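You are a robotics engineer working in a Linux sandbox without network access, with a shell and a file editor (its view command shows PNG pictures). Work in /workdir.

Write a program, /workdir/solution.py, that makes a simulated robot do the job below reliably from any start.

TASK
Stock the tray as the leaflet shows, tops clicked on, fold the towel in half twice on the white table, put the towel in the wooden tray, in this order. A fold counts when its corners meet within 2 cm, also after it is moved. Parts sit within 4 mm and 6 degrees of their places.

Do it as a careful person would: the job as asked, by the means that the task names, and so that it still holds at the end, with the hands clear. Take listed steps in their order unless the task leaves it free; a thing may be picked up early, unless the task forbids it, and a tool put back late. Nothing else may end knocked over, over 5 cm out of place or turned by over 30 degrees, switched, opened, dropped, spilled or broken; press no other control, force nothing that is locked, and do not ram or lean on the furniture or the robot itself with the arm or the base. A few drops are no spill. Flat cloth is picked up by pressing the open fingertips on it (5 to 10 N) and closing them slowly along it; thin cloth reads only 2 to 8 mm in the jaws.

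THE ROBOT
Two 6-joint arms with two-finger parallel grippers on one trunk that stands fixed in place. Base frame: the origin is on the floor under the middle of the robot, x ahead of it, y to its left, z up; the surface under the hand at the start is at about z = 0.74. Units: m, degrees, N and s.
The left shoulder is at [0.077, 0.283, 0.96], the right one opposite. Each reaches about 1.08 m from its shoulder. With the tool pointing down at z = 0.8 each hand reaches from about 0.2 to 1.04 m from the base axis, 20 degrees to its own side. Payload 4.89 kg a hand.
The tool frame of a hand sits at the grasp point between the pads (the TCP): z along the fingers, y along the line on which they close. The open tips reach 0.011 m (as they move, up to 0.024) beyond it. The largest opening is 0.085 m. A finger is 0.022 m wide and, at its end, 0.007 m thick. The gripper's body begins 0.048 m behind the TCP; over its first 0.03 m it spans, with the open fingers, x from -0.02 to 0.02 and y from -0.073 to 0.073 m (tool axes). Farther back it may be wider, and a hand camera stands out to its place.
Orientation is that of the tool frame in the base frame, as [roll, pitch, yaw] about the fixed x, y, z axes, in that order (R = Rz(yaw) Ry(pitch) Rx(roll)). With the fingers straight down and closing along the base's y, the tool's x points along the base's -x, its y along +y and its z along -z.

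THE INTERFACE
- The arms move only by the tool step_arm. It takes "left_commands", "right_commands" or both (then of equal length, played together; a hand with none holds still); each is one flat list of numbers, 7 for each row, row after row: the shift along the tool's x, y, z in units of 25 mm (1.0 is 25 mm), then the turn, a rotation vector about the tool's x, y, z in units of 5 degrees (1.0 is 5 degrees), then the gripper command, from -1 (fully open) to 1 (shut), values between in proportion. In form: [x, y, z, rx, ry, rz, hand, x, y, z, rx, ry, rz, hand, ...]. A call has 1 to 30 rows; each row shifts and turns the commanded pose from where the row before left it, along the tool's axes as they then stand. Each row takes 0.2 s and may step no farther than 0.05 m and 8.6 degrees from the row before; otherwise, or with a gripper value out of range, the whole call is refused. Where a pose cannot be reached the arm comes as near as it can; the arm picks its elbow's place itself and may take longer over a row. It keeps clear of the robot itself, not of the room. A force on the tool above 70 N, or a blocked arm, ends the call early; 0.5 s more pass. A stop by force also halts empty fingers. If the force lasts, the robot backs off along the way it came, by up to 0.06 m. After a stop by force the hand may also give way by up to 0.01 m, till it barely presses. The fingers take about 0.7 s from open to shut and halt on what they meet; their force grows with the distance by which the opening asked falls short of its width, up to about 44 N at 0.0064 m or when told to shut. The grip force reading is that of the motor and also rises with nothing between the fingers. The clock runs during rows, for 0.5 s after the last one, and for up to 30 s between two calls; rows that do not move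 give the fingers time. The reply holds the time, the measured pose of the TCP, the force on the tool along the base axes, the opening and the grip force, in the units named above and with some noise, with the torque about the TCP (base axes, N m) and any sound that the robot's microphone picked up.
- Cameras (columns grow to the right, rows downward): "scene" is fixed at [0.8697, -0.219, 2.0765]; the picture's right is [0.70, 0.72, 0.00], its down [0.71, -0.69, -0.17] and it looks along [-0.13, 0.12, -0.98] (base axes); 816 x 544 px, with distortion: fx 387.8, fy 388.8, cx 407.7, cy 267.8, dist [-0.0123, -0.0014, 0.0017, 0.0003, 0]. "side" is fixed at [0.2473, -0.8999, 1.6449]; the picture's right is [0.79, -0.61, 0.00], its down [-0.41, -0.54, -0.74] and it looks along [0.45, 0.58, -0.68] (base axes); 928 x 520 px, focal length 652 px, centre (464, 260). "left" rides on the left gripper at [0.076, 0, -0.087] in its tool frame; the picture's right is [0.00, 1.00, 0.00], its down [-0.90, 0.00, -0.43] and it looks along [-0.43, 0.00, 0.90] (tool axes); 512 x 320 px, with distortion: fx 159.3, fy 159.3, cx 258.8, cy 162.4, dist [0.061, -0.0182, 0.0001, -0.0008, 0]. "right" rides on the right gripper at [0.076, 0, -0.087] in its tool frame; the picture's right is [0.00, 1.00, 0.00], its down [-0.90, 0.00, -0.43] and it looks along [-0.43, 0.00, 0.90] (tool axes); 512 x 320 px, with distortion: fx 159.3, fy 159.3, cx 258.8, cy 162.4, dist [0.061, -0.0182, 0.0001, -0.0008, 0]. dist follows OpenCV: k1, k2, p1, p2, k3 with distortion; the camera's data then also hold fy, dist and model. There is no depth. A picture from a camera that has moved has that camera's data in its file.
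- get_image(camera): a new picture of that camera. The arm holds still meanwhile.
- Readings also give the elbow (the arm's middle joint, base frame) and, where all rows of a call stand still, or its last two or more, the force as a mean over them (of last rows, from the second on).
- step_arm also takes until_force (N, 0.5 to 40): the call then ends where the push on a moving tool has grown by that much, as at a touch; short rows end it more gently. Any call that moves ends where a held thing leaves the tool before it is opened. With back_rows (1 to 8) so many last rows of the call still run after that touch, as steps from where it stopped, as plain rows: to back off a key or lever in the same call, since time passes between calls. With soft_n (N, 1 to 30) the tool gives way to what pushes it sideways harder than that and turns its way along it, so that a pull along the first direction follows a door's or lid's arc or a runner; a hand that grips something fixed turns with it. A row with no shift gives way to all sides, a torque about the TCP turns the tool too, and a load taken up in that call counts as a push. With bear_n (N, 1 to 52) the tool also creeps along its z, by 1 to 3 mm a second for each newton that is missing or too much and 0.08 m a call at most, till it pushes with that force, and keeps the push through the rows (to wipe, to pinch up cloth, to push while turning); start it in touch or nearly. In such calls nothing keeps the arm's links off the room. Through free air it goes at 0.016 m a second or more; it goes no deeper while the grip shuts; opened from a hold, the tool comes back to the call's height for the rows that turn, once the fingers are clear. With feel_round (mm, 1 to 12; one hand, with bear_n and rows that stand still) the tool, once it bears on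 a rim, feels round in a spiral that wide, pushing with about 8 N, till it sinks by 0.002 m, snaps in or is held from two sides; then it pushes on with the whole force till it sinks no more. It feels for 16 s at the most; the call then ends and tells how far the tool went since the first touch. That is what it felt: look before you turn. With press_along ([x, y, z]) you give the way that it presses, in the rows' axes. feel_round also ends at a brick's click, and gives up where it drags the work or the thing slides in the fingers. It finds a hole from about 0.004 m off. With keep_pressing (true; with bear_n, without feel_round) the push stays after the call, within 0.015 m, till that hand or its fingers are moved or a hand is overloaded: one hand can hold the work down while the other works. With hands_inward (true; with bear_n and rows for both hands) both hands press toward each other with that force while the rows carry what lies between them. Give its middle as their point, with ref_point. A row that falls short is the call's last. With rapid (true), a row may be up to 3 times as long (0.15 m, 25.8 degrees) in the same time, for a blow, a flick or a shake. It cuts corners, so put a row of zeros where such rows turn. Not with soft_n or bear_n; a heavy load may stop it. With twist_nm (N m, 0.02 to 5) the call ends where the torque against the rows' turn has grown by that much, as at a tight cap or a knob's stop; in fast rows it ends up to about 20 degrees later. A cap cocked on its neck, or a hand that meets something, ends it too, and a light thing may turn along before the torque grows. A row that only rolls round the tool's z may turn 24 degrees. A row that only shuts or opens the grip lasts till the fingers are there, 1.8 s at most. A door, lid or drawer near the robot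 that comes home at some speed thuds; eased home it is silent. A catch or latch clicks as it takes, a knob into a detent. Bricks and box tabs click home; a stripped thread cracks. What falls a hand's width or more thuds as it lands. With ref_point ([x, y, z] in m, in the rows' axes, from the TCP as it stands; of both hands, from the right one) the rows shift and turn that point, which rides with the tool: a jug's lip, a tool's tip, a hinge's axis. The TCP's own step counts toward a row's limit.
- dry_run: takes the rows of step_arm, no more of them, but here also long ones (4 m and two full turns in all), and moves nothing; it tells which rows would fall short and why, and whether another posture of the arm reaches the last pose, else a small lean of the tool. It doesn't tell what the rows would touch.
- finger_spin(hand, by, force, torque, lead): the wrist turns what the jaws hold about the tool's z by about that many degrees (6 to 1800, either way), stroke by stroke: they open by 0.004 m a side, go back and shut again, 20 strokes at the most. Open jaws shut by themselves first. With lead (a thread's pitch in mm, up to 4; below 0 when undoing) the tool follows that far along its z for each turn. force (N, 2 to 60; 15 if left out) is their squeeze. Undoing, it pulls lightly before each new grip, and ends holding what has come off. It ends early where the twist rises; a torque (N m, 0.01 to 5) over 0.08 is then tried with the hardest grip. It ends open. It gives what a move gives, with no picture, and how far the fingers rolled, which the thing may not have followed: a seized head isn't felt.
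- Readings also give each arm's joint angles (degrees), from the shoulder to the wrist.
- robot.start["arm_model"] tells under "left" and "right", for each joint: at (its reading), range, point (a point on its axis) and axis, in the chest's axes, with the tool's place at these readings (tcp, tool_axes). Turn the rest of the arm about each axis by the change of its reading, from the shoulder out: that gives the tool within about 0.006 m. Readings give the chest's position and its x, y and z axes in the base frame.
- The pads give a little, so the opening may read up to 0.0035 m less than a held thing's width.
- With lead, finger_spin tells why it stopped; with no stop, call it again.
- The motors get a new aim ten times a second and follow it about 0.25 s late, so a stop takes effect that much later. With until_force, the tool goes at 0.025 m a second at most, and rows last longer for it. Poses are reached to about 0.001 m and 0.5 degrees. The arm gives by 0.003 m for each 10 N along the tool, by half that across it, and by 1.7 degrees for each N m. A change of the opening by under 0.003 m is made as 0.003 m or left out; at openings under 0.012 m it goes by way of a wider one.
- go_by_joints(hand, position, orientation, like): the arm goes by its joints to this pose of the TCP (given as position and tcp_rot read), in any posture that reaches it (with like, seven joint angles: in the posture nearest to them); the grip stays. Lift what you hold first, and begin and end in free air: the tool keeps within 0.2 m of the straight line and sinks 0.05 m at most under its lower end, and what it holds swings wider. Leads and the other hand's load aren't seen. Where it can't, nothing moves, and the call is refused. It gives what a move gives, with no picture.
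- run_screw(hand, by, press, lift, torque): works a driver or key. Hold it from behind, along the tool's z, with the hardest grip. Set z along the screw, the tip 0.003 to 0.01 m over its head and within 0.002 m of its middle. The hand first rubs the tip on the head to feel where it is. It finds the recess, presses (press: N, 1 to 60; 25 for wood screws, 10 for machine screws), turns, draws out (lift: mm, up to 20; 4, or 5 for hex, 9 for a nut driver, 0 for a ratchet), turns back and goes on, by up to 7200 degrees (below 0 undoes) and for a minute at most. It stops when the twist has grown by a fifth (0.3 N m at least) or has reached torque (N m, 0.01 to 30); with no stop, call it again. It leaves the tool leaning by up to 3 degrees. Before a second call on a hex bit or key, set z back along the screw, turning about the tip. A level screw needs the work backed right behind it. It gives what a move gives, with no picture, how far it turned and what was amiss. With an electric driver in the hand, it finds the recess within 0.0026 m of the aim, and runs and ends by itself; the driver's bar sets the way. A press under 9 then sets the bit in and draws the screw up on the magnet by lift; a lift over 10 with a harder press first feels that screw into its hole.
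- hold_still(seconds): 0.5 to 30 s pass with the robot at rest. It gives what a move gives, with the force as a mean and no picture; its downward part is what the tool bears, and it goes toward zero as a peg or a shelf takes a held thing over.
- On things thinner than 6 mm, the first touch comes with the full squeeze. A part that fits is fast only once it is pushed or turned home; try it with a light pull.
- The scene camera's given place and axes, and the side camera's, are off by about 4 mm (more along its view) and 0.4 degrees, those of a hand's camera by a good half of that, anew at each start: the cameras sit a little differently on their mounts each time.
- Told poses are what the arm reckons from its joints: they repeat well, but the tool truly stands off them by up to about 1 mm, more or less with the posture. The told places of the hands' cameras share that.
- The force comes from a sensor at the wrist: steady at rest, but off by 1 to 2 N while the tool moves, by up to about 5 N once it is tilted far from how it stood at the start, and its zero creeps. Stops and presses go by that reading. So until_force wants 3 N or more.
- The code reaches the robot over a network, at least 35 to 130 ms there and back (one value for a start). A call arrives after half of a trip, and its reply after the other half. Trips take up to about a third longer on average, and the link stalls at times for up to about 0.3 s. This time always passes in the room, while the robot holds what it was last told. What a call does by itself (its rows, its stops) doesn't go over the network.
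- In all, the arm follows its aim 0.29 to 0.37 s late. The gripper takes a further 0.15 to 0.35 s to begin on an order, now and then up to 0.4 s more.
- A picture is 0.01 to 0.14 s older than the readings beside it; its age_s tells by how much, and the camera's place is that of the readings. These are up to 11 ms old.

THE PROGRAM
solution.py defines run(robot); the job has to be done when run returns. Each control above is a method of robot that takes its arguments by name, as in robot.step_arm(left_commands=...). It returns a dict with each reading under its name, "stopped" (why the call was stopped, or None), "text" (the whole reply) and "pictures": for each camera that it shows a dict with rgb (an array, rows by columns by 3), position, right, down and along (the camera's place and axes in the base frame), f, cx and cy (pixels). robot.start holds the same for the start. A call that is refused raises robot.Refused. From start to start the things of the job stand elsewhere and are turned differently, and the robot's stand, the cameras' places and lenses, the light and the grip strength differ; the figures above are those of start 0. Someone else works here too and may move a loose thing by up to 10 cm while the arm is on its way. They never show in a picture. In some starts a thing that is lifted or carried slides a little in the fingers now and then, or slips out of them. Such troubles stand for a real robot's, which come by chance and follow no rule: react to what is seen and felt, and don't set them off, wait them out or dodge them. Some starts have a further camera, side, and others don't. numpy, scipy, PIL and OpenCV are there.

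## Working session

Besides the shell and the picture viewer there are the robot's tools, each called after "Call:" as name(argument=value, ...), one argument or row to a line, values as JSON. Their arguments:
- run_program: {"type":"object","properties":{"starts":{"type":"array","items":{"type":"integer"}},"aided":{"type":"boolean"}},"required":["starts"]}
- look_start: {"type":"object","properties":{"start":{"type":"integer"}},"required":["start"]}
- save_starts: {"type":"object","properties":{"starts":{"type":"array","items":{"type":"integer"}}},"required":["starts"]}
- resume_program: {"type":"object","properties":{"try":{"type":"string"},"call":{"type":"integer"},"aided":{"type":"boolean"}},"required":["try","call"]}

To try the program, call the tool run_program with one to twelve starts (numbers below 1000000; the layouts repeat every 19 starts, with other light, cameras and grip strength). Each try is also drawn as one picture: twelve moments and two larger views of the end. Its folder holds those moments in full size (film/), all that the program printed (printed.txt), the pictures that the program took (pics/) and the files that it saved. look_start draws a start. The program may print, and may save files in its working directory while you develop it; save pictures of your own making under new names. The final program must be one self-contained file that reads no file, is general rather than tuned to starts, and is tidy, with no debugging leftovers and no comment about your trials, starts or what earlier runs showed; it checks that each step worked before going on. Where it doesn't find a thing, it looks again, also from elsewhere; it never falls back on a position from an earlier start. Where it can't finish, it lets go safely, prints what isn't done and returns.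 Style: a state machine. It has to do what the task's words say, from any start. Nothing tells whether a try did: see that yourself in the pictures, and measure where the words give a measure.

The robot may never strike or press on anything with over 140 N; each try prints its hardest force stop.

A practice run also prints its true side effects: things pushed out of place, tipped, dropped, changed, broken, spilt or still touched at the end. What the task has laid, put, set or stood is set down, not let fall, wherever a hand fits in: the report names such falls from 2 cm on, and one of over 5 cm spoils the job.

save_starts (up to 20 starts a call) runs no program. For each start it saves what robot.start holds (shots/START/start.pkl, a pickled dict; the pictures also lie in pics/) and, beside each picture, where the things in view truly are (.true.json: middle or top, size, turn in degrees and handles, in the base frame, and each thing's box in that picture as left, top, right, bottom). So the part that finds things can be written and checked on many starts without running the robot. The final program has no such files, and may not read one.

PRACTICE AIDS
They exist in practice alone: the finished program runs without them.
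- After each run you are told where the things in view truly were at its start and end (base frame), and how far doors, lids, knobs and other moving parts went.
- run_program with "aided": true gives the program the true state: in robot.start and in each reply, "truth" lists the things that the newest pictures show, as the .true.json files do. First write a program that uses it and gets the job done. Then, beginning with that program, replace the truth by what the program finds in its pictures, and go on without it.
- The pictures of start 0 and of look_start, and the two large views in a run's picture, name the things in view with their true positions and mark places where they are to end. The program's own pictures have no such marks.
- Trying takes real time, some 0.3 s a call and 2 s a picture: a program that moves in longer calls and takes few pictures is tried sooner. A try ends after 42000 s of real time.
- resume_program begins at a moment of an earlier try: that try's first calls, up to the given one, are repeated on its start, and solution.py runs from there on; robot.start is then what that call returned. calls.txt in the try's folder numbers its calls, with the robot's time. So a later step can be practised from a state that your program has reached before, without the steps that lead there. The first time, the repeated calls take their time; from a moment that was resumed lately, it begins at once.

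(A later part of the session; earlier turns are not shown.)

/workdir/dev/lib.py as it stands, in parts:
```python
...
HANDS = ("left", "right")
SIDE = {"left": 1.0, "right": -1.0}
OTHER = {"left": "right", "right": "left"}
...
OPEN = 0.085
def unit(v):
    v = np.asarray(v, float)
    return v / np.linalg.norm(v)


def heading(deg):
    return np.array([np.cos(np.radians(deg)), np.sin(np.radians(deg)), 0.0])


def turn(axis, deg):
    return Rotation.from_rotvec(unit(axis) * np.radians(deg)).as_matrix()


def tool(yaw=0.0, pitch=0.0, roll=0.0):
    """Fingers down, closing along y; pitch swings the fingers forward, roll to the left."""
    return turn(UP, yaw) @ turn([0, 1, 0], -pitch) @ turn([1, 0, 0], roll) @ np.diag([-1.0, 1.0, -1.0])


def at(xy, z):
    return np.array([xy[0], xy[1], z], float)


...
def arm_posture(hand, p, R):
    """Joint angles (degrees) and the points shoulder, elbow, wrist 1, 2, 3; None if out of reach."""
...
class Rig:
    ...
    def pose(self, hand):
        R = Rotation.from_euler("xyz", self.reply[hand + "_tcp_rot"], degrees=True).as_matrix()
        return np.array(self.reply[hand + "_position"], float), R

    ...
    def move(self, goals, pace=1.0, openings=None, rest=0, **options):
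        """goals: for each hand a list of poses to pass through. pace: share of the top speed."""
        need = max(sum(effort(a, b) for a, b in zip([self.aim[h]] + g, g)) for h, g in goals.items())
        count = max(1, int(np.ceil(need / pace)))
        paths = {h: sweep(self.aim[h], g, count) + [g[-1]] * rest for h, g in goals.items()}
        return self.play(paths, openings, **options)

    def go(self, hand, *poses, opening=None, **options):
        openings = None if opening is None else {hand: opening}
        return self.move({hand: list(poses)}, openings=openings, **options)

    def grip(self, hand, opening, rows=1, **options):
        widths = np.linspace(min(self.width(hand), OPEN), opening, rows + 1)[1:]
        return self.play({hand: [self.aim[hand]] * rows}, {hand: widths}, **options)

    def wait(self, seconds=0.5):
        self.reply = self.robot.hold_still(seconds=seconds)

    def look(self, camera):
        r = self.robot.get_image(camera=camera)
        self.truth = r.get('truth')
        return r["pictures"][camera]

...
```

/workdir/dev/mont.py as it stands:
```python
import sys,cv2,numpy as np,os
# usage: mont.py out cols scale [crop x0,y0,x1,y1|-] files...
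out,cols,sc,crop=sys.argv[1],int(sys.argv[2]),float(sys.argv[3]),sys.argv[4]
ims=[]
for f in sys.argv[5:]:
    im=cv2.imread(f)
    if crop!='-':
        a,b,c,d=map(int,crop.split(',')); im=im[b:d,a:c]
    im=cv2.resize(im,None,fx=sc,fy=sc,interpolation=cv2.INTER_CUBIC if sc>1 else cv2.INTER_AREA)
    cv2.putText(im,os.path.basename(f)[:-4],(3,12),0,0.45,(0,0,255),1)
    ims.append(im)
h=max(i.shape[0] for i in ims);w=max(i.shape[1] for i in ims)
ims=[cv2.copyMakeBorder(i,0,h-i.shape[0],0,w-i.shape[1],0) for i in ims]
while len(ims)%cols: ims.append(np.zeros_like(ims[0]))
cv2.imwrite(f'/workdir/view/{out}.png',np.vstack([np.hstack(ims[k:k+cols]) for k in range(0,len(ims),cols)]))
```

View /workdir/view/a.png

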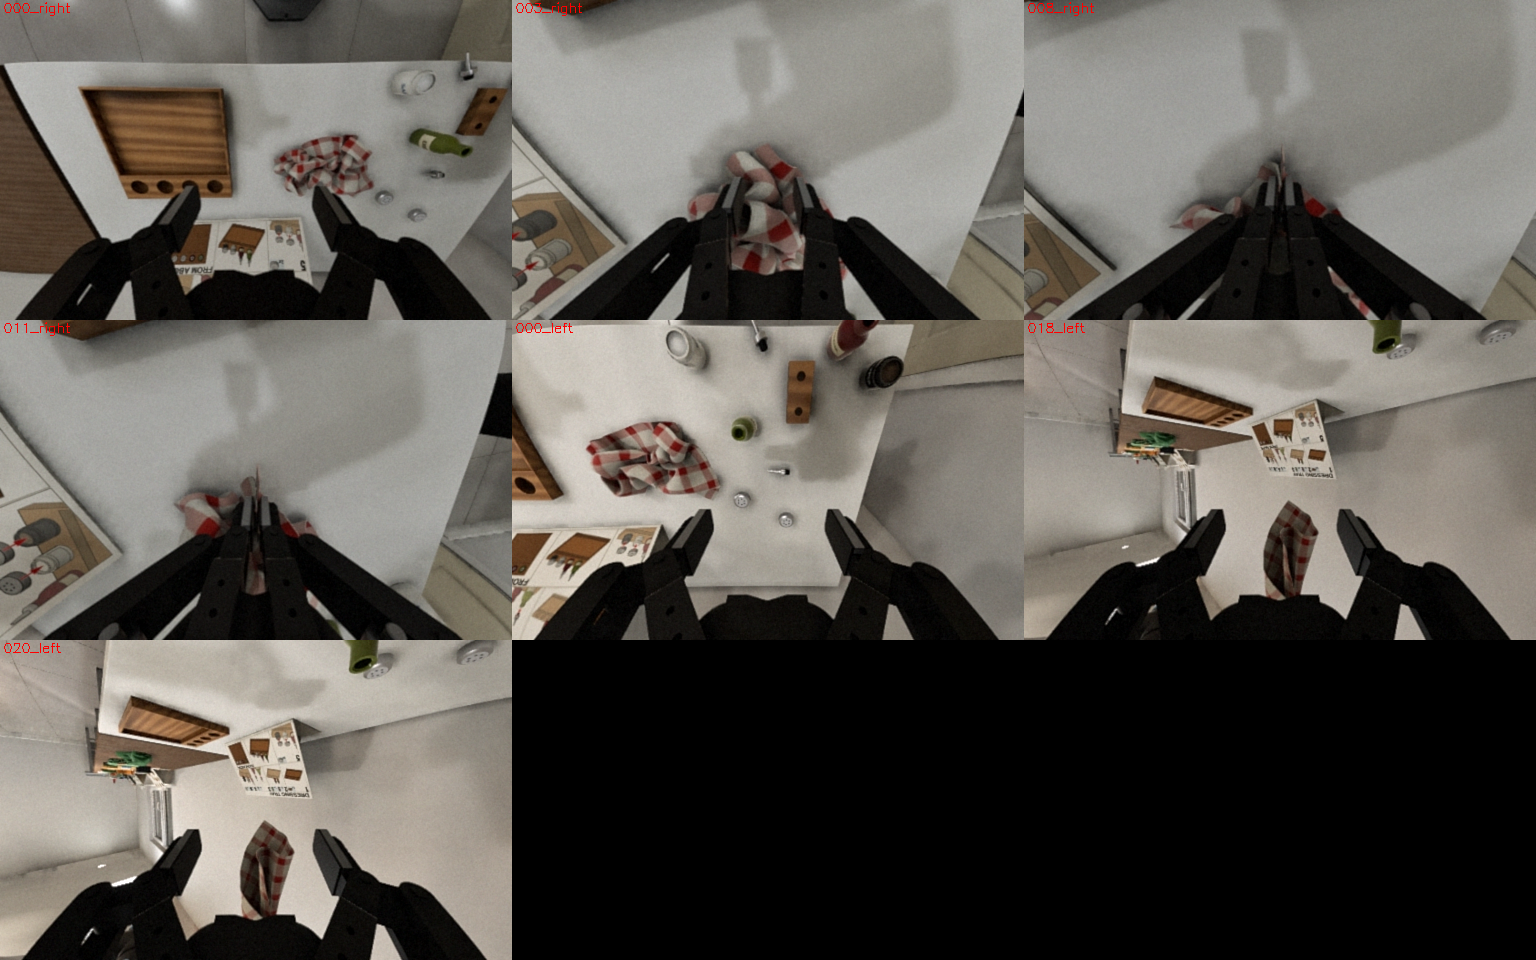

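View /workdir/view/b.png

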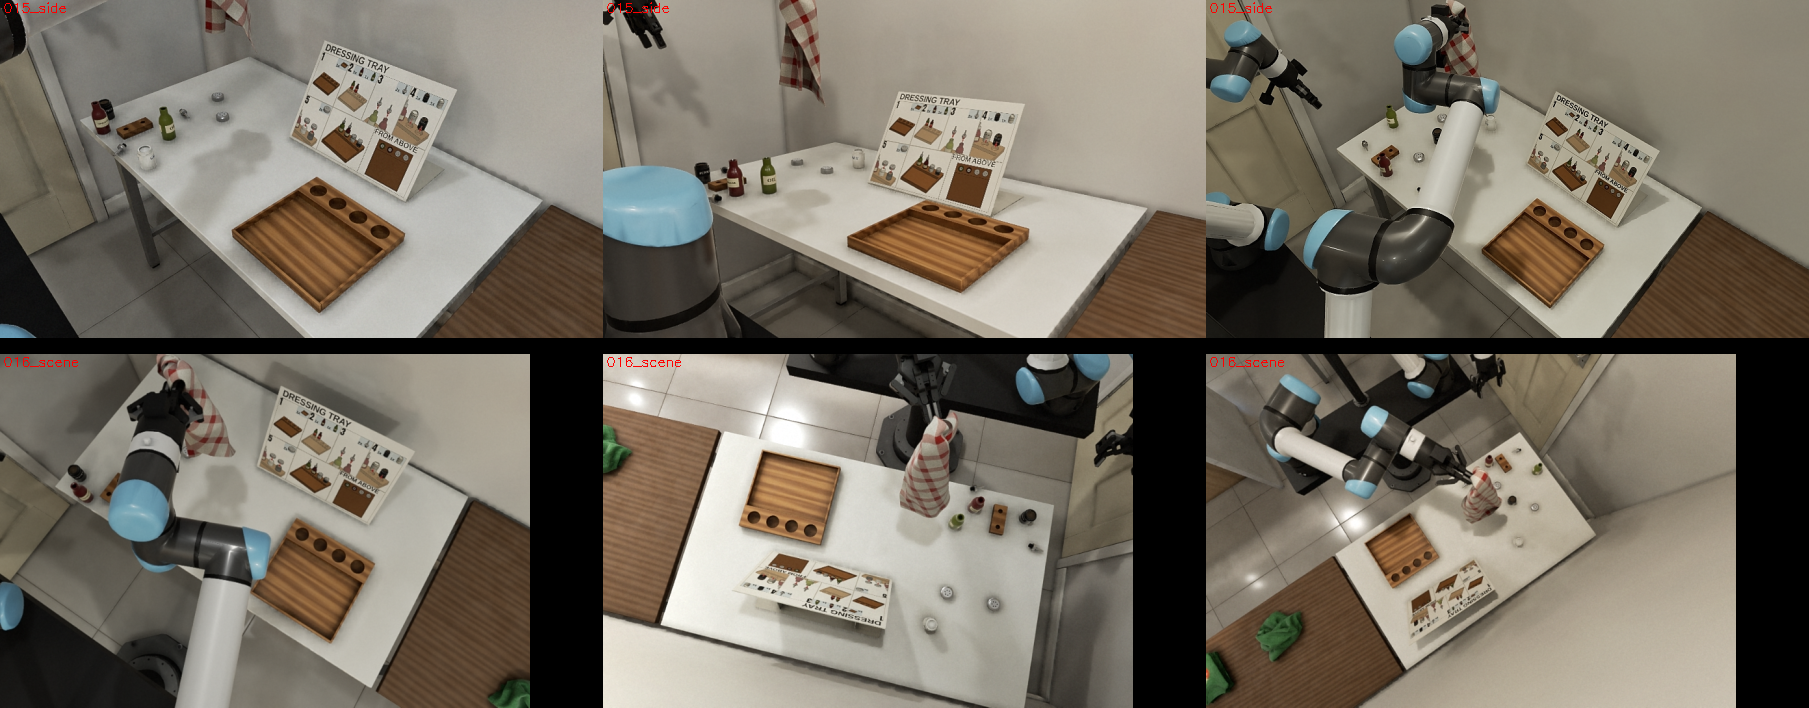

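```bash
cd /workdir
cat > dev/exp.py <<'EOF'
from lib import *
import time, os, builtins
LOG=open('log.txt','w')
T0=time.time()
def log(*a):
    print(f'[{time.time()-T0:.0f}]',*a,file=LOG,flush=True)
START=int(os.getcwd().split('start')[-1].split('_')[0]) if 'start' in os.getcwd() else 0
def say(rig,label,*hands):
    r=rig.reply
    for h in hands:
        log(f"{r['time']:.1f} {label} {h[0]} p {r[h+'_position']} F {r[h+'_contact_force']} w {r[h+'_width']} g {r[h+'_grasp_force']}")
    extra=[l[:150] for l in r['text'].split('\n') if not l.startswith(('left_','right_','chest','time')) and 'joints allow' not in l and 'as was asked' not in l]
    if extra: log('    ',extra)
def things(rig,name): return [t for t in rig.truth if t['name']==name]
def corners(rig,cam='scene'):
    rig.look(cam)
    t=things(rig,'towel')
    if not t:
        for c in ('side','left','right','scene'):
            rig.look(c); t=things(rig,'towel')
            if t: break
    t=t[0]
    log('   corners',t['own_corners'],'open',t['lies_open'],'top',t['top_z'])
    return np.array(t['own_corners']),np.array(t['centre'])
def azim(hand,p):
    d=np.array(p[:2])-[0.06,0.42*SIDE[hand]]
    return np.degrees(np.arctan2(d[1],d[0])+SIDE[hand]*np.arcsin(0.134/np.linalg.norm(d)))
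def ok(hand,p,R,m=12):
    s=arm_posture(hand,np.array(p),R)
    return s is not None and m<s[0][2]<150 and abs(s[0][5])<165 and 15<s[0][4]<165
def down(hand,p,yaw,least=0,margin=20):
    """tool at yaw, leaned outward just enough to reach p"""
    a=azim(hand,p)
    for lean in range(least,90,3):
        R=turn(heading(a-90),lean)@tool(yaw)
        if ok(hand,p,R,margin): return R
    log('unreachable',hand,p,yaw)
    return R
def high(hand,p,least=0):
    return np.array(p,float),down(hand,p,azim(hand,p),least)
def near_yaw(hand,p,yaw):
    a=azim(hand,p)
    return a+(yaw-a+90)%180-90
def yaw_of(v): return np.degrees(np.arctan2(v[1],v[0]))
PARK={'left':(np.array([0.5,0.42,1.12]),tool(0,10)),'right':(np.array([0.5,-0.42,1.12]),tool(0,10))}
def clear(rig,x0,y0):
    todo=[t for t in rig.truth if 'centre' in t and t['name'] not in('towel','wooden tray','leaflet','pourer holder') and t['centre'][0]<x0+0.04 and t['centre'][1]<y0+0.5]
    todo.sort(key=lambda t:-t['centre'][2])
    for t in todo:
        c=np.array(t['centre']); z=max(t['foot_top_z'][1]-0.012,0.767) if 'pourer'!=t['name'] else 0.767
        p=at(c,z); R=down('left',p,0)
        rig.go('left',(p+[0,0,0.12],R),(p,R),opening=0.07)
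        rig.grip('left',0)
        rig.go('left',(at(p,0.93),R),(np.array([x0-0.42,0.45,0.93]),tool(0,0)))
        rig.grip('left',0.07)
def pinch(rig,hand,p,yaw,opening=0.03,z0=0.778,R=None):
    R=down(hand,at(p,0.765),yaw) if R is None else R
    p=at(p,0.742); z=R[:,2]
    rig.go(hand,(p-z*0.024+[0,0,0.06],R),(p-z*0.024+[0,0,z0-0.766],R),opening=opening)
    rig.go(hand,(p-z*0.024-[0,0,0.01],R),pace=0.1,until_force=4); say(rig,'touch',hand)
    rig.grip(hand,0.0,rows=6,bear_n=7); say(rig,'pinch',hand)
EOF
cat > solution.py <<'EOF'
import sys; sys.path.insert(0,'/workdir/dev')
from exp import *
def run(robot):
    rig=Rig(robot)
    x0,y0,_=things(rig,'white table')[0]['top']
    tw=things(rig,'towel')[0]
    clear(rig,x0,y0); say(rig,'cleared','left')
    C,m=np.array(tw['own_corners']),np.array(tw['centre'])
    xm,ym=x0-0.19,y0+0.13
    h='left'
    if START%2:
        p=m; pinch(rig,h,p,azim(h,p),0.05,z0=0.80)
    else:
        c=C[2]; d=unit((m-c)*[1,1,0]); p=c+0.025*d
        pinch(rig,h,p,near_yaw(h,p,yaw_of(d)),0.04,z0=0.79)
    for it in range(4):
        o=OTHER[h]; s=SIDE[h]
        T=np.array([xm,ym-s*0.12,0.74])
        q=rig.aim[h][0]
        rig.move({h:[(q+[0,0,0.05],rig.aim[h][1]),high(h,at(T,1.38),50)],o:[PARK[o]]}); say(rig,'hang',h)
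        rig.wait(0.7)
        C,m=corners(rig)
        rig.look('side')
        k=np.argmin(C[:,2]); top=rig.pose(h)[0]
        L=top[2]-C[k,2]; log('hang length',L,np.linalg.norm(C-top,axis=1).round(3))
        lay=min(0.2,L*0.6)
        rig.go(h,high(h,at(T,0.74+L),45),high(h,at(T+[0,s*(lay+0.12),0],0.74+L-lay-0.04),30),pace=0.6); say(rig,'laid',h)
        C,m=corners(rig)
        c=C[k]; d=unit((m-c)*[1,1,0])
        R=down(o,at(c,0.86),near_yaw(o,c,yaw_of(d)) )
        rig.go(o,(at(c,0.86),R),opening=0.06); rig.look(o); rig.look('side')
        p=c+0.02*d
        pinch(rig,o,p,near_yaw(o,p,yaw_of(d)),0.03)
        rig.go(o,(rig.aim[o][0]+[0,0,0.06],rig.aim[o][1])); say(rig,'lifted',o)
        C,m=corners(rig,o)
        if it>=1 and np.sort(np.linalg.norm(C-rig.pose(h)[0],axis=1))[0]<0.06 and np.sort(np.linalg.norm(C-rig.pose(h)[0],axis=1))[1]>0.15: break
        rig.move({h:[high(h,[xm,ym+s*0.15,0.95])],o:[high(o,[xm,ym-s*0.12,1.1],20)]})
        rig.grip(h,OPEN)
        h=o
    span=L-0.06
    def pair(x,z,span,pit=0,yc=ym+0.05):
        return {k:(np.array([x,yc+SIDE[k]*span/2,z]),tool(0,pit)) for k in HANDS}
    a=pair(x0-0.33,1.08,span,20)
    rig.move({k:[a[k]] for k in HANDS}); say(rig,'diag',*HANDS)
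    rig.wait(0.5); C,m=corners(rig); rig.look('side')
    b=pair(x0-0.32,0.99,span,20); c=pair(x0-0.05,0.79,span,25)
    rig.move({k:[b[k],c[k]] for k in HANDS},pace=0.6); say(rig,'diag laid',*HANDS)
    C,m=corners(rig); rig.look('side'); rig.look('left'); rig.look('right')
EOF
```

```text
(no output)
```

Call:
run_program(
  starts=[0,3,5,6,10,13],
  aided=true,
)

```text
start 0: the program ran to its end; ended at 105 s after 58 calls; force stops 0; side effects: pourer on the floor; pourer on the floor; shaker top2 on the floor; shaker salt broken; class towel is still touched; picture: runs/004_start0/film.png
truly, at the start (base frame, m): oil cruet middle [0.553, 0.446, 0.791], turned 141.0 degrees; vinegar cruet middle [0.773, 0.436, 0.791], turned -87.0 degrees; salt shaker middle [0.511, 0.214, 0.77], turned -170.0 degrees; pepper shaker middle [0.479, 0.445, 0.77], turned 21.0 degrees; pourer middle [0.645, 0.357, 0.75], turned 96.0 degrees; pourer middle [0.764, 0.329, 0.75], turned 135.0 degrees; shaker top middle [0.839, 0.214, 0.748], turned 27.0 degrees; shaker top middle [0.73, 0.23, 0.748], turned 170.0 degrees; towel middle [0.537, 0.044, 0.761], its own corners [[0.499, -0.074, 0.744], [0.581, -0.073, 0.741], [0.578, 0.137, 0.741], [0.432, 0.096, 0.742]], 25% lying open; white table top [0.734, -0.07, 0.74], turned -90.0 degrees; wooden tray top [0.535, -0.365, 0.746], turned -90.0 degrees; pourer holder middle [0.484, 0.345, 0.75], turned -90.0 degrees; wooden tray middle [0.569, -0.365, 0.753], turned -90.0 degrees; leaflet middle [0.891, -0.38, 0.873], turned -83.0 degrees
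truly, at the end (base frame, m): oil cruet middle [0.553, 0.446, 0.791], turned 141.0 degrees; vinegar cruet middle [0.773, 0.436, 0.791], turned -87.0 degrees; salt shaker middle [-7.9, 2.601, -59.97], turned 178.0 degrees; shaker top middle [0.839, 0.214, 0.748], turned 27.0 degrees; shaker top middle [0.323, 0.261, 0.008], turned 179.0 degrees; towel middle [0.669, 0.121, 0.749], its own corners [[0.674, -0.084, 0.771], [0.526, 0.019, 0.741], [0.662, 0.313, 0.744], [0.512, 0.224, 0.746]], 56% lying open; white table top [0.734, -0.07, 0.74], turned -90.0 degrees; wooden tray top [0.535, -0.365, 0.746], turned -90.0 degrees; pourer holder middle [0.484, 0.345, 0.75], turned -90.0 degrees; wooden tray middle [0.569, -0.365, 0.753], turned -90.0 degrees; leaflet middle [0.891, -0.38, 0.873], turned -83.0 degrees

start 3: the program ran to its end; ended at 162 s after 96 calls; force stops 0; side effects: cruet vinegar on the floor; pourer on the floor; shaker top1 on the floor; cruet oil broken; picture: runs/004_start3/film.png
truly, at the start (base frame, m): oil cruet middle [0.581, 0.152, 0.791], turned 176.0 degrees; vinegar cruet middle [0.51, 0.206, 0.791], turned -77.0 degrees; salt shaker middle [0.926, 0.135, 0.77], turned -90.0 degrees; pepper shaker middle [0.507, 0.385, 0.77], turned 2.0 degrees; pourer middle [0.601, 0.436, 0.75], turned 146.0 degrees; pourer middle [0.438, 0.206, 0.75], turned -179.0 degrees; shaker top middle [0.816, 0.172, 0.748], turned 141.0 degrees; shaker top middle [0.816, 0.328, 0.748], turned 159.0 degrees; towel middle [0.581, -0.039, 0.763], its own corners [[0.563, -0.152, 0.741], [0.649, -0.088, 0.741], [0.644, 0.097, 0.769], [0.516, -0.048, 0.743]], 23% lying open; white table top [0.784, -0.12, 0.74], turned -90.0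 degrees; wooden tray top [0.585, -0.415, 0.746], turned -90.0 degrees; pourer holder middle [0.534, 0.295, 0.75], turned -90.0 degrees; wooden tray middle [0.619, -0.415, 0.753], turned -90.0 degrees; leaflet middle [0.91, -0.223, 0.873], turned -90.0 degrees
truly, at the end (base frame, m): salt shaker middle [0.926, 0.135, 0.77], turned -90.0 degrees; pepper shaker middle [0.507, 0.385, 0.77], turned 2.0 degrees; pourer middle [0.601, 0.436, 0.75], turned 146.0 degrees; shaker top middle [0.032, 0.412, 0.009], turned 28.0 degrees; shaker top middle [0.162, -0.073, 0.054], turned 169.0 degrees; towel middle [0.585, 0.162, 0.756], its own corners [[0.521, 0.038, 0.741], [0.616, 0.041, 0.748], [0.585, 0.134, 0.743], [0.486, 0.065, 0.741]], 26% lying open; white table top [0.784, -0.12, 0.74], turned -90.0 degrees; wooden tray top [0.585, -0.415, 0.746], turned -90.0 degrees; leaflet middle [0.91, -0.223, 0.873], turned -90.0 degrees; pourer holder middle [0.534, 0.295, 0.75], turned -90.0 degrees; wooden tray middle [0.619, -0.415, 0.753], turned -90.0 degrees

start 5: the program ran to its end; ended at 168 s after 90 calls; force stops 0; side effects: pourer on the floor; shaker pepper on the floor; shaker top2 on the floor; cruet vinegar broken; class towel is still touched; picture: runs/004_start5/film.png
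truly, at the start (base frame, m): oil cruet middle [0.769, 0.565, 0.791], turned -82.0 degrees; vinegar cruet middle [0.589, 0.377, 0.791], turned 71.0 degrees; salt shaker middle [1.025, 0.258, 0.77], turned 67.0 degrees; pepper shaker middle [0.83, 0.358, 0.77], turned -9.0 degrees; pourer middle [0.616, 0.203, 0.75], turned -146.0 degrees; pourer middle [0.616, 0.545, 0.75], turned -176.0 degrees; shaker top middle [0.928, 0.443, 0.748], turned 96.0 degrees; shaker top middle [0.717, 0.346, 0.748], turned -67.0 degrees; towel middle [0.797, 0.125, 0.761], its own corners [[0.777, 0.0, 0.741], [0.854, 0.068, 0.741], [0.861, 0.256, 0.769], [0.767, 0.119, 0.749]], 23% lying open; white table top [0.884, 0.03, 0.74], turned -90.0 degrees; wooden tray top [0.685, -0.265, 0.746], turned -90.0 degrees; pourer holder middle [0.634, 0.445, 0.75], turned -90.0 degrees; wooden tray middle [0.719, -0.265, 0.753], turned -90.0 degrees
truly, at the end (base frame, m): oil cruet middle [0.769, 0.565, 0.791], turned -82.0 degrees; vinegar cruet middle [-7.75, 1.7, -59.949], turned 68.0 degrees; salt shaker middle [1.025, 0.258, 0.77], turned 67.0 degrees; pourer middle [0.616, 0.545, 0.75], turned -176.0 degrees; shaker top middle [0.928, 0.443, 0.748], turned 96.0 degrees; towel middle [0.794, 0.211, 0.752], its own corners [[0.823, 0.006, 0.768], [0.729, 0.156, 0.741], [0.852, 0.413, 0.783], [0.697, 0.281, 0.741]], 40% lying open; white table top [0.884, 0.03, 0.74], turned -90.0 degrees; wooden tray top [0.685, -0.265, 0.746], turned -90.0 degrees; pourer holder middle [0.634, 0.445, 0.75], turned -90.0 degrees; wooden tray middle [0.719, -0.265, 0.753], turned -90.0 degrees; leaflet middle [1.059, -0.187, 0.873], turned -92.0 degrees

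start 6: the program ran to its end; ended at 167 s after 96 calls; force stops 0; side effects: pourer on the floor; cruet vinegar on the floor; pourer on the floor; shaker top1 on the floor; cruet oil broken; picture: runs/004_start6/film.png
truly, at the start (base frame, m): oil cruet middle [0.574, 0.272, 0.791], turned -102.0 degrees; vinegar cruet middle [0.763, 0.309, 0.791], turned 92.0 degrees; salt shaker middle [0.575, 0.487, 0.77], turned -1.0 degrees; pepper shaker middle [0.941, 0.271, 0.77], turned 33.0 degrees; pourer middle [0.668, 0.205, 0.75], turned -151.0 degrees; pourer middle [0.79, 0.415, 0.75], turned -155.0 degrees; shaker top middle [0.668, 0.468, 0.748], turned -33.0 degrees; shaker top middle [1.018, 0.38, 0.748], turned -110.0 degrees; towel middle [0.771, 0.072, 0.762], its own corners [[0.727, -0.026, 0.741], [0.808, 0.024, 0.741], [0.819, 0.199, 0.778], [0.642, 0.089, 0.763]], 22% lying open; white table top [0.884, -0.02, 0.74], turned -90.0 degrees; wooden tray top [0.685, -0.315, 0.746], turned -90.0 degrees; wooden tray middle [0.719, -0.315, 0.753], turned -90.0 degrees; pourer holder middle [0.634, 0.395, 0.75], turned -90.0 degrees; leaflet middle [1.007, -0.29, 0.873], turned -84.0 degrees
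truly, at the end (base frame, m): oil cruet middle [-7.75, 0.647, -59.949], turned -85.0 degrees; vinegar cruet middle [0.466, 0.414, 0.046], turned 104.0 degrees; salt shaker middle [0.575, 0.487, 0.77], turned -1.0 degrees; pepper shaker middle [0.941, 0.271, 0.77], turned 33.0 degrees; shaker top middle [1.018, 0.38, 0.748], turned -110.0 degrees; towel middle [0.712, 0.014, 0.754], its own corners [[0.67, 0.04, 0.741], [0.748, -0.105, 0.743], [0.752, 0.197, 0.75], [0.8, 0.17, 0.741]], 32% lying open; white table top [0.884, -0.02, 0.74], turned -90.0 degrees; wooden tray top [0.685, -0.315, 0.746], turned -90.0 degrees; pourer holder middle [0.634, 0.395, 0.75], turned -90.0 degrees; wooden tray middle [0.719, -0.315, 0.753], turned -90.0 degrees; leaflet middle [1.007, -0.29, 0.873], turned -84.0 degrees

start 10: the program ran to its end; ended at 191 s after 100 calls; force stops 0; side effects: pourer on the floor; cruet vinegar on the floor; pourer on the floor; shaker salt on the floor; shaker pepper on the floor; cruet oil broken; picture: runs/004_start10/film.png
truly, at the start (base frame, m): oil cruet middle [0.626, 0.198, 0.791], turned 176.0 degrees; vinegar cruet middle [0.517, 0.104, 0.791], turned 28.0 degrees; salt shaker middle [0.861, 0.315, 0.77], turned -46.0 degrees; pepper shaker middle [0.732, 0.32, 0.77], turned -33.0 degrees; pourer middle [0.658, 0.321, 0.75], turned -26.0 degrees; pourer middle [0.741, 0.415, 0.75], turned 47.0 degrees; shaker top middle [0.555, 0.463, 0.748], turned 138.0 degrees; shaker top middle [0.819, 0.433, 0.748], turned 63.0 degrees; towel middle [0.712, 0.02, 0.761], its own corners [[0.675, -0.102, 0.741], [0.77, -0.051, 0.741], [0.819, 0.143, 0.761], [0.648, 0.066, 0.774]], 27% lying open; white table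 top [0.834, -0.07, 0.74], turned -90.0 degrees; wooden tray top [0.635, -0.365, 0.746], turned -90.0 degrees; pourer holder middle [0.584, 0.345, 0.75], turned -90.0 degrees; wooden tray middle [0.669, -0.365, 0.753], turned -90.0 degrees
truly, at the end (base frame, m): oil cruet middle [-7.799, 0.6, -59.949], turned 153.0 degrees; vinegar cruet middle [0.398, 0.57, 0.021], turned 159.0 degrees; shaker top middle [0.555, 0.463, 0.748], turned 138.0 degrees; shaker top middle [0.819, 0.433, 0.748], turned 63.0 degrees; towel middle [0.671, -0.055, 0.759], its own corners [[0.656, -0.018, 0.742], [0.677, -0.183, 0.744], [0.736, 0.022, 0.741], [0.631, 0.142, 0.745]], 37% lying open; white table top [0.834, -0.07, 0.74], turned -90.0 degrees; wooden tray top [0.635, -0.365, 0.746], turned -90.0 degrees; pourer holder middle [0.584, 0.345, 0.75], turned -90.0 degrees; wooden tray middle [0.669, -0.365, 0.753], turned -90.0 degrees; leaflet middle [1.01, -0.391, 0.873], turned -79.0 degrees

start 13: the program ran to its end; ended at 153 s after 82 calls; force stops 0; side effects: pourer on the floor; cruet vinegar on the floor; pourer on the floor; shaker salt on the floor; shaker top1 on the floor; cruet oil broken; picture: runs/004_start13/film.png
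truly, at the start (base frame, m): oil cruet middle [0.64, 0.241, 0.791], turned -150.0 degrees; vinegar cruet middle [0.511, 0.408, 0.791], turned -176.0 degrees; salt shaker middle [0.524, 0.155, 0.77], turned -132.0 degrees; pepper shaker middle [0.557, 0.476, 0.77], turned -7.0 degrees; pourer middle [0.741, 0.31, 0.75], turned -28.0 degrees; pourer middle [0.495, 0.269, 0.75], turned 141.0 degrees; shaker top middle [0.822, 0.216, 0.748], turned 176.0 degrees; shaker top middle [0.886, 0.333, 0.748], turned -61.0 degrees; towel middle [0.724, 0.015, 0.761], its own corners [[0.698, -0.106, 0.741], [0.778, -0.045, 0.741], [0.828, 0.138, 0.741], [0.634, 0.072, 0.759]], 27% lying open; white table top [0.834, -0.07, 0.74], turned -90.0 degrees; wooden tray top [0.635, -0.365, 0.746], turned -90.0 degrees; pourer holder middle [0.584, 0.345, 0.75], turned -90.0 degrees; wooden tray middle [0.669, -0.365, 0.753], turned -90.0 degrees
truly, at the end (base frame, m): oil cruet middle [-7.8, 0.6, -59.949], turned -169.0 degrees; vinegar cruet middle [0.36, 0.747, 0.021], turned -95.0 degrees; salt shaker middle [0.297, 0.516, 0.021], turned -136.0 degrees; pepper shaker middle [0.557, 0.476, 0.77], turned -7.0 degrees; pourer middle [0.702, 0.55, 0.011], turned 104.0 degrees; pourer middle [0.485, 0.464, 0.011], turned -74.0 degrees; shaker top middle [0.155, 0.756, 0.009], turned 8.0 degrees; shaker top middle [0.886, 0.333, 0.748], turned -61.0 degrees; towel middle [0.64, 0.27, 0.757], its own corners [[0.581, 0.202, 0.741], [0.557, 0.186, 0.754], [0.741, 0.274, 0.78], [0.721, 0.367, 0.754]], 24% lying open; white table top [0.834, -0.07, 0.74], turned -90.0 degrees; wooden tray top [0.635, -0.365, 0.746], turned -90.0 degrees; pourer holder middle [0.584, 0.345, 0.75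], turned -90.0 degrees; leaflet middle [1.005, -0.219, 0.873], turned -88.0 degrees; wooden tray middle [0.669, -0.365, 0.753], turned -90.0 degrees
```

```bash
cd /workdir; ls runs; cat runs/004_start0/log.txt | cut -c1-200; for i in 3 5 6 10 13; do echo == $i; grep -E "hang length|pinch|\['|unreach" runs/004_start$i/log.txt | cut -c1-160; tail -1 runs/004_start$i/log.txt; done
```

```text
002_start0
003_start13
003_start3
003_start5
004_start0
004_start10
004_start13
004_start3
004_start5
004_start6
[87] 37.5 cleared l p [0.314, 0.4514, 0.9301] F [0.4, -0.2, 0.1] w 0.0708 g 0.2
[87]      ['heard: thud, thud']
[105] 42.6 touch l p [0.5682, 0.1148, 0.7653] F [-0.2, 0.5, 2.0] w 0.0397 g 0.1
[127] 45.4 pinch l p [0.5679, 0.1152, 0.7667] F [-0.1, 0.5, 7.2] w 0.0029 g 44.2
[156] 49.1 hang l p [0.541, -0.0593, 1.3775] F [-3.3, 0.2, 0.9] w 0.0023 g 43.2
[169]    corners [[0.512, -0.085, 1.018], [0.481, -0.07, 1.1], [0.538, -0.081, 1.286], [0.528, 0.0, 1.154]] open 0.1 top 1.384
[170] hang length 0.35929999999999995 [0.361 0.284 0.094 0.231]
[207] 56.4 laid l p [0.5428, 0.2602, 0.8564] F [-1.8, 0.8, 0.7] w 0.0023 g 43.9
[209]    corners [[0.605, -0.03, 0.742], [0.474, 0.043, 0.758], [0.499, 0.251, 0.765], [0.512, 0.199, 0.741]] open 0.27 top 0.872
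[260] 63.4 touch r p [0.5974, -0.0115, 0.7651] F [-0.8, 0.3, 1.9] w 0.0304 g 0.3
[326] 71.6 pinch r p [0.5976, -0.0114, 0.7655] F [0.3, 0.9, 6.8] w 0.002 g 43.9
[336] 72.7 lifted r p [0.597, -0.0117, 0.823] F [0.1, 0.1, -0.2] w 0.002 g 44.2
[337]    corners [[0.604, -0.028, 0.813], [0.474, 0.042, 0.756], [0.499, 0.251, 0.765], [0.512, 0.199, 0.741]] open 0.25 top 0.872
[388] 79.8 hang r p [0.5449, 0.1839, 1.3761] F [-0.1, 1.7, 3.6] w 0.002 g 43.6
[397]    corners [[0.543, 0.181, 1.357], [0.55, 0.19, 1.14], [0.556, 0.293, 0.929], [0.571, 0.157, 0.995]] open 0.1 top 1.391
[399] hang length 0.4478 [0.02  0.237 0.461 0.384]
[427] 86.1 laid r p [0.5437, -0.1392, 0.9466] F [-0.1, 1.4, 2.5] w 0.002 g 43.9
[429]    corners [[0.536, -0.142, 0.929], [0.556, -0.057, 0.741], [0.565, 0.232, 0.741], [0.587, 0.091, 0.741]] open 0.32 top 0.948
[458] 91.6 touch l p [0.5675, 0.2126, 0.7666] F [-0.3, 0.7, 1.2] w 0.0299 g 0.0
[486] 95.8 pinch l p [0.5675, 0.2125, 0.7668] F [0.1, 0.0, 5.0] w 0.002 g 44.3
[493] 96.9 lifted l p [0.567, 0.2127, 0.8246] F [0.0, 0.0, -0.4] w 0.002 g 43.9
[494]    corners [[0.535, -0.142, 0.929], [0.555, -0.058, 0.741], [0.554, 0.245, 0.791], [0.586, 0.09, 0.741]] open 0.29 top 0.948
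[511] 99.6 diag l p [0.405, 0.3041, 1.0782] F [-0.4, 0.4, 0.2] w 0.002 g 44.0
[511] 99.6 diag r p [0.4034, -0.0823, 1.078] F [0.9, 1.1, 0.6] w 0.002 g 43.7
[520]    corners [[0.392, -0.083, 1.062], [0.444, 0.021, 0.839], [0.384, 0.3, 1.033], [0.452, 0.227, 0.831]] open 0.15 top 1.076
[548] 104.6 diag laid l p [0.6839, 0.3041, 0.7869] F [-1.2, 0.6, 0.7] w 0.002 g 43.5
[548] 104.6 diag laid r p [0.6844, -0.0836, 0.7879] F [-0.4, 1.2, 1.9] w 0.002 g 44.3
[549]    corners [[0.674, -0.084, 0.771], [0.526, 0.019, 0.741], [0.662, 0.313, 0.743], [0.512, 0.224, 0.746]] open 0.56 top 0.788
== 3
[104]      ['heard: thud, thud, thud']
[159] 54.1 pinch l p [0.582, -0.0401, 0.7682] F [0.5, 0.3, 6.6] w 0.0075 g 25.6
[201] hang length 0.2410000000000001 [0.191 0.219 0.169 0.242]
[355] 74.3 pinch r p [0.5557, -0.0249, 0.7661] F [-0.5, 0.6, 7.6] w 0.0017 g 37.3
[421] hang length 0.6394000000000001 [0.642 0.641 0.638 0.648]
[473] 98.3 pinch l p [0.5291, 0.0704, 0.7661] F [0.8, -1.3, 6.4] w 0.0 g 30.9
[505] hang length 0.6348999999999999 [0.663 0.648 0.68  0.664]
[565] 124.1 pinch r p [0.5198, 0.0757, 0.7666] F [0.5, -0.5, 6.7] w 0.0 g 29.4
[601] hang length 0.6351000000000001 [0.639 0.635 0.633 0.646]
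[652] 148.7 pinch l p [0.5125, 0.079, 0.7654] F [-0.8, 0.2, 7.6] w 0.0017 g 38.0
[706]    corners [[0.521, 0.038, 0.741], [0.616, 0.041, 0.748], [0.585, 0.134, 0.743], [0.486, 0.065, 0.741]] open 0.26 top 0.81
== 5
[75]      ['heard: thud']
[141] 44.8 pinch l p [0.7975, 0.1253, 0.7682] F [-0.4, -0.8, 7.9] w 0.0036 g 29.2
[185] hang length 0.24870000000000014 [0.189 0.18  0.133 0.254]
[427] 71.6 pinch r p [0.7086, 0.1449, 0.7682] F [-1.8, -0.6, 7.9] w 0.006 g 5.3
[497] hang length 0.6395000000000001 [0.639 0.633 0.633 0.64 ]
[590] 96.3 pinch l p [0.6931, 0.3138, 0.7739] F [-0.8, 0.9, 6.9] w 0.0125 g 27.3
[660] hang length 0.3635999999999999 [0.364 0.23  0.192 0.338]
[779] 127.1 pinch r p [0.6902, 0.0538, 0.7654] F [0.0, 0.8, 6.2] w 0.0021 g 29.5
[837] hang length 0.46719999999999995 [0.021 0.207 0.47  0.393]
[959] 157.4 pinch l p [0.7335, 0.3135, 0.7659] F [-0.3, -0.2, 7.1] w 0.0057 g 6.4
[1035]    corners [[0.823, 0.006, 0.768], [0.729, 0.156, 0.741], [0.852, 0.413, 0.783], [0.697, 0.281, 0.741]] open 0.4 top 0.788
== 6
[89]      ['heard: thud, thud']
[129] 53.5 pinch l p [0.8101, 0.1766, 0.7675] F [-0.3, 1.2, 8.3] w 0.0029 g 32.0
[166] hang length 0.47040000000000004 [0.471 0.408 0.064 0.216]
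[319] 78.9 pinch r p [0.6886, 0.0437, 0.7681] F [-1.2, -0.6, 6.8] w 0.0076 g 12.6
[403] hang length 0.3731 [0.081 0.075 0.386 0.33 ]
[498] 103.2 pinch l p [0.7474, 0.2567, 0.7659] F [0.1, 0.5, 6.2] w 0.0 g 33.4
[550] hang length 0.6345 [0.64  0.643 0.7   0.663]
[621] 128.3 pinch r p [0.678, -0.0748, 0.7706] F [-1.1, 0.7, 7.0] w 0.0016 g 42.0
[685] hang length 0.35050000000000003 [0.212 0.131 0.326 0.358]
[775] 152.0 pinch l p [0.7535, 0.1953, 0.7668] F [-0.2, 1.3, 6.4] w 0.0016 g 41.7
[826]    corners [[0.67, 0.04, 0.741], [0.748, -0.105, 0.743], [0.752, 0.197, 0.75], [0.8, 0.17, 0.741]] open 0.32 top 0.814
== 10
[122]      ['heard: thud, thud']
[161] 65.7 pinch l p [0.8033, 0.124, 0.7657] F [-2.1, 0.1, 5.6] w 0.0024 g 34.6
[197] hang length 0.5161 [0.519 0.428 0.034 0.273]
[350] 94.6 pinch r p [0.5816, 0.0001, 0.7671] F [2.3, 0.1, 6.6] w 0.0044 g 6.9
[433] hang length 0.44530000000000003 [0.171 0.133 0.436 0.447]
[586] 126.2 pinch l p [0.6647, 0.1073, 0.7672] F [0.2, -0.4, 6.1] w 0.0 g 28.2
[596]      ['stopped in row 2 (left hand): the held thing left the tool; the commanded pose is now the measured one']
[635] hang length 0.6391000000000001 [0.639 0.643 0.689 0.666]
[689] 149.8 pinch r p [0.6715, -0.1035, 0.7709] F [0.0, 0.2, 2.2] w 0.0048 g 2.8
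[689]      ['stopped in row 5 (right hand): the held thing left the tool; the commanded pose is now the measured one']
[784] hang length 0.30489999999999995 [0.211 0.117 0.26  0.317]
[889] 177.2 pinch l p [0.6353, 0.1726, 0.7655] F [0.5, -0.1, 6.0] w 0.0 g 27.9
[943]    corners [[0.656, -0.018, 0.742], [0.677, -0.183, 0.744], [0.736, 0.022, 0.741], [0.631, 0.142, 0.745]] open 0.37 top 0.821
== 13
[120]      ['heard: thud, thud']
[227] 63.4 pinch l p [0.7257, 0.0147, 0.7655] F [1.2, -0.9, 6.3] w 0.0027 g 14.4
[270] hang length 0.2622 [0.274 0.209 0.174 0.267]
[417] 83.6 pinch r p [0.6737, 0.036, 0.7688] F [-0.6, 0.4, 6.9] w 0.0024 g 31.0
[492] hang length 0.4714999999999999 [0.137 0.172 0.474 0.472]
[599] 110.8 pinch l p [0.5969, 0.0713, 0.7655] F [-0.8, -0.6, 6.9] w 0.0017 g 31.8
[660] hang length 0.41459999999999997 [0.418 0.4   0.056 0.134]
[797] 142.9 pinch r p [0.6732, 0.0207, 0.7693] F [-0.1, -0.1, 6.4] w 0.0017 g 0.0
[855]    corners [[0.581, 0.202, 0.741], [0.557, 0.186, 0.754], [0.741, 0.274, 0.78], [0.721, 0.367, 0.754]] open 0.24 top 0.795
```

```bash
cd /workdir
ls runs/004_start0/pics/*.png | sed 's/.*\///' | tr '\n' ' '; echo; ls runs/004_start6/pics/*.png | sed 's/.*\///' | tr '\n' ' '; cat runs/004_start6/log.txt | sed -n 3,32p | cut -c1-170
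```

```text
000_left.png 000_right.png 000_scene.png 000_side.png 030_scene.png 031_side.png 034_scene.png 036_right.png 037_side.png 044_right.png 050_scene.png 051_side.png 053_scene.png 055_left.png 056_side.png 063_left.png 066_scene.png 067_side.png 069_scene.png 070_side.png 071_left.png 072_right.png 
000_left.png 000_right.png 000_scene.png 000_side.png 035_scene.png 036_side.png 039_scene.png 041_right.png 042_side.png 049_right.png 056_scene.png 057_side.png 060_scene.png 062_left.png 063_side.png 069_left.png 076_scene.png 077_side.png 079_scene.png 081_right.png 082_side.png 088_right.png 094_scene.png 095_side.png 097_scene.png 099_left.png 100_side.png 106_left.png 112_scene.png 113_side.png 115_scene.png 116_side.png 117_left.png 118_right.png [110] 50.3 touch l p [0.81, 0.1766, 0.7654] F [-0.6, 0.5, 2.0] w 0.0408 g 0.1
[129] 53.5 pinch l p [0.8101, 0.1766, 0.7675] F [-0.3, 1.2, 8.3] w 0.0029 g 32.0
[155] 57.0 hang l p [0.6946, -0.0104, 1.376] F [0.9, 0.8, -1.0] w 0.0024 g 31.1
[165]    corners [[0.679, 0.005, 0.906], [0.737, 0.016, 0.971], [0.744, -0.045, 1.397], [0.724, 0.014, 1.164]] open 0.09 top 1.397
[166] hang length 0.47040000000000004 [0.471 0.408 0.064 0.216]
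[199] 63.8 laid l p [0.6934, 0.3087, 0.9664] F [0.4, 0.0, -0.6] w 0.0024 g 31.0
[201]    corners [[0.691, 0.024, 0.741], [0.738, 0.078, 0.745], [0.755, 0.295, 0.968], [0.686, 0.35, 0.756]] open 0.29 top 0.971
[256] 71.8 touch r p [0.6887, 0.0434, 0.767] F [-0.2, -0.5, 1.5] w 0.0304 g 0.2
[319] 78.9 pinch r p [0.6886, 0.0437, 0.7681] F [-1.2, -0.6, 6.8] w 0.0076 g 12.6
[334] 80.5 lifted r p [0.6883, 0.0426, 0.8243] F [0.2, -0.1, -0.9] w 0.0024 g 41.6
[335]    corners [[0.719, 0.006, 0.753], [0.707, 0.051, 0.746], [0.755, 0.295, 0.968], [0.691, 0.35, 0.756]] open 0.26 top 0.972
[392] 88.1 hang r p [0.6914, 0.229, 1.3772] F [-0.8, 1.3, -2.6] w 0.0024 g 41.9
[402]    corners [[0.728, 0.221, 1.305], [0.758, 0.228, 1.341], [0.761, 0.298, 1.004], [0.778, 0.189, 1.061]] open 0.1 top 1.39
[403] hang length 0.3731 [0.081 0.075 0.386 0.33 ]
[439] 94.9 laid r p [0.6931, -0.0909, 0.8694] F [-0.3, 0.9, -0.7] w 0.0024 g 41.8
[441]    corners [[0.7, -0.093, 0.78], [0.739, -0.109, 0.807], [0.75, 0.277, 0.741], [0.8, 0.158, 0.741]] open 0.33 top 0.87
[477] 100.3 touch l p [0.7477, 0.2566, 0.7656] F [0.0, 0.1, 2.3] w 0.0304 g 0.2
[498] 103.2 pinch l p [0.7474, 0.2567, 0.7659] F [0.1, 0.5, 6.2] w 0.0 g 33.4
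[506] 104.4 lifted l p [0.7467, 0.2565, 0.8228] F [0.1, 0.1, 0.1] w 0.0 g 33.9
[507]    corners [[0.701, -0.094, 0.78], [0.74, -0.109, 0.809], [0.764, 0.277, 0.741], [0.804, 0.151, 0.741]] open 0.33 top 0.87
[545] 112.6 hang l p [0.6969, -0.0117, 1.3757] F [0.8, 1.1, -0.4] w 0.0 g 33.6
[549]    corners [[0.673, -0.093, 0.741], [0.75, -0.109, 0.742], [0.765, 0.275, 0.741], [0.804, 0.149, 0.741]] open 0.36 top 0.789
[550] hang length 0.6345 [0.64  0.643 0.7   0.663]
[560] 118.5 laid l p [0.6957, 0.3092, 1.1317] F [0.4, 0.0, -0.1] w 0.0 g 33.2
[561]    corners [[0.673, -0.093, 0.741], [0.75, -0.109, 0.742], [0.765, 0.275, 0.741], [0.804, 0.149, 0.741]] open 0.36 top 0.789
[586] 124.5 touch r p [0.6779, -0.0752, 0.7713] F [0.0, -0.3, 2.3] w 0.0304 g 0.1
[621] 128.3 pinch r p [0.678, -0.0748, 0.7706] F [-1.1, 0.7, 7.0] w 0.0016 g 42.0
[636] 130.2 lifted r p [0.6778, -0.074, 0.8265] F [-0.3, -0.8, -0.6] w 0.0016 g 41.5
[637]    corners [[0.683, -0.102, 0.748], [0.754, -0.132, 0.743], [0.76, 0.267, 0.741], [0.802, 0.145, 0.741]] open 0.35 top 0.813
[675] 136.4 hang r p [0.6942, 0.2338, 1.3741] F [0.0, 1.3, -2.5] w 0.0016 g 41.8
```

```bash
cd /workdir; A=runs/004_start0/pics; B=runs/004_start6/pics; C=runs/004_start3/pics; python3 dev/mont.py a 4 1.6 130,40,390,260 $A/036_right.png $A/044_right.png $A/055_left.png $A/063_left.png $B/041_right.png $B/049_right.png $B/062_left.png $B/069_left.png $(ls runs/004_start10/pics/*_{left,right}.png | sort | sed -n 3,6p); python3 dev/mont.py b 2 0.9 - $A/051_side.png $A/067_side.png $A/070_side.png $A/056_side.png
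```

```text
(no output)
```

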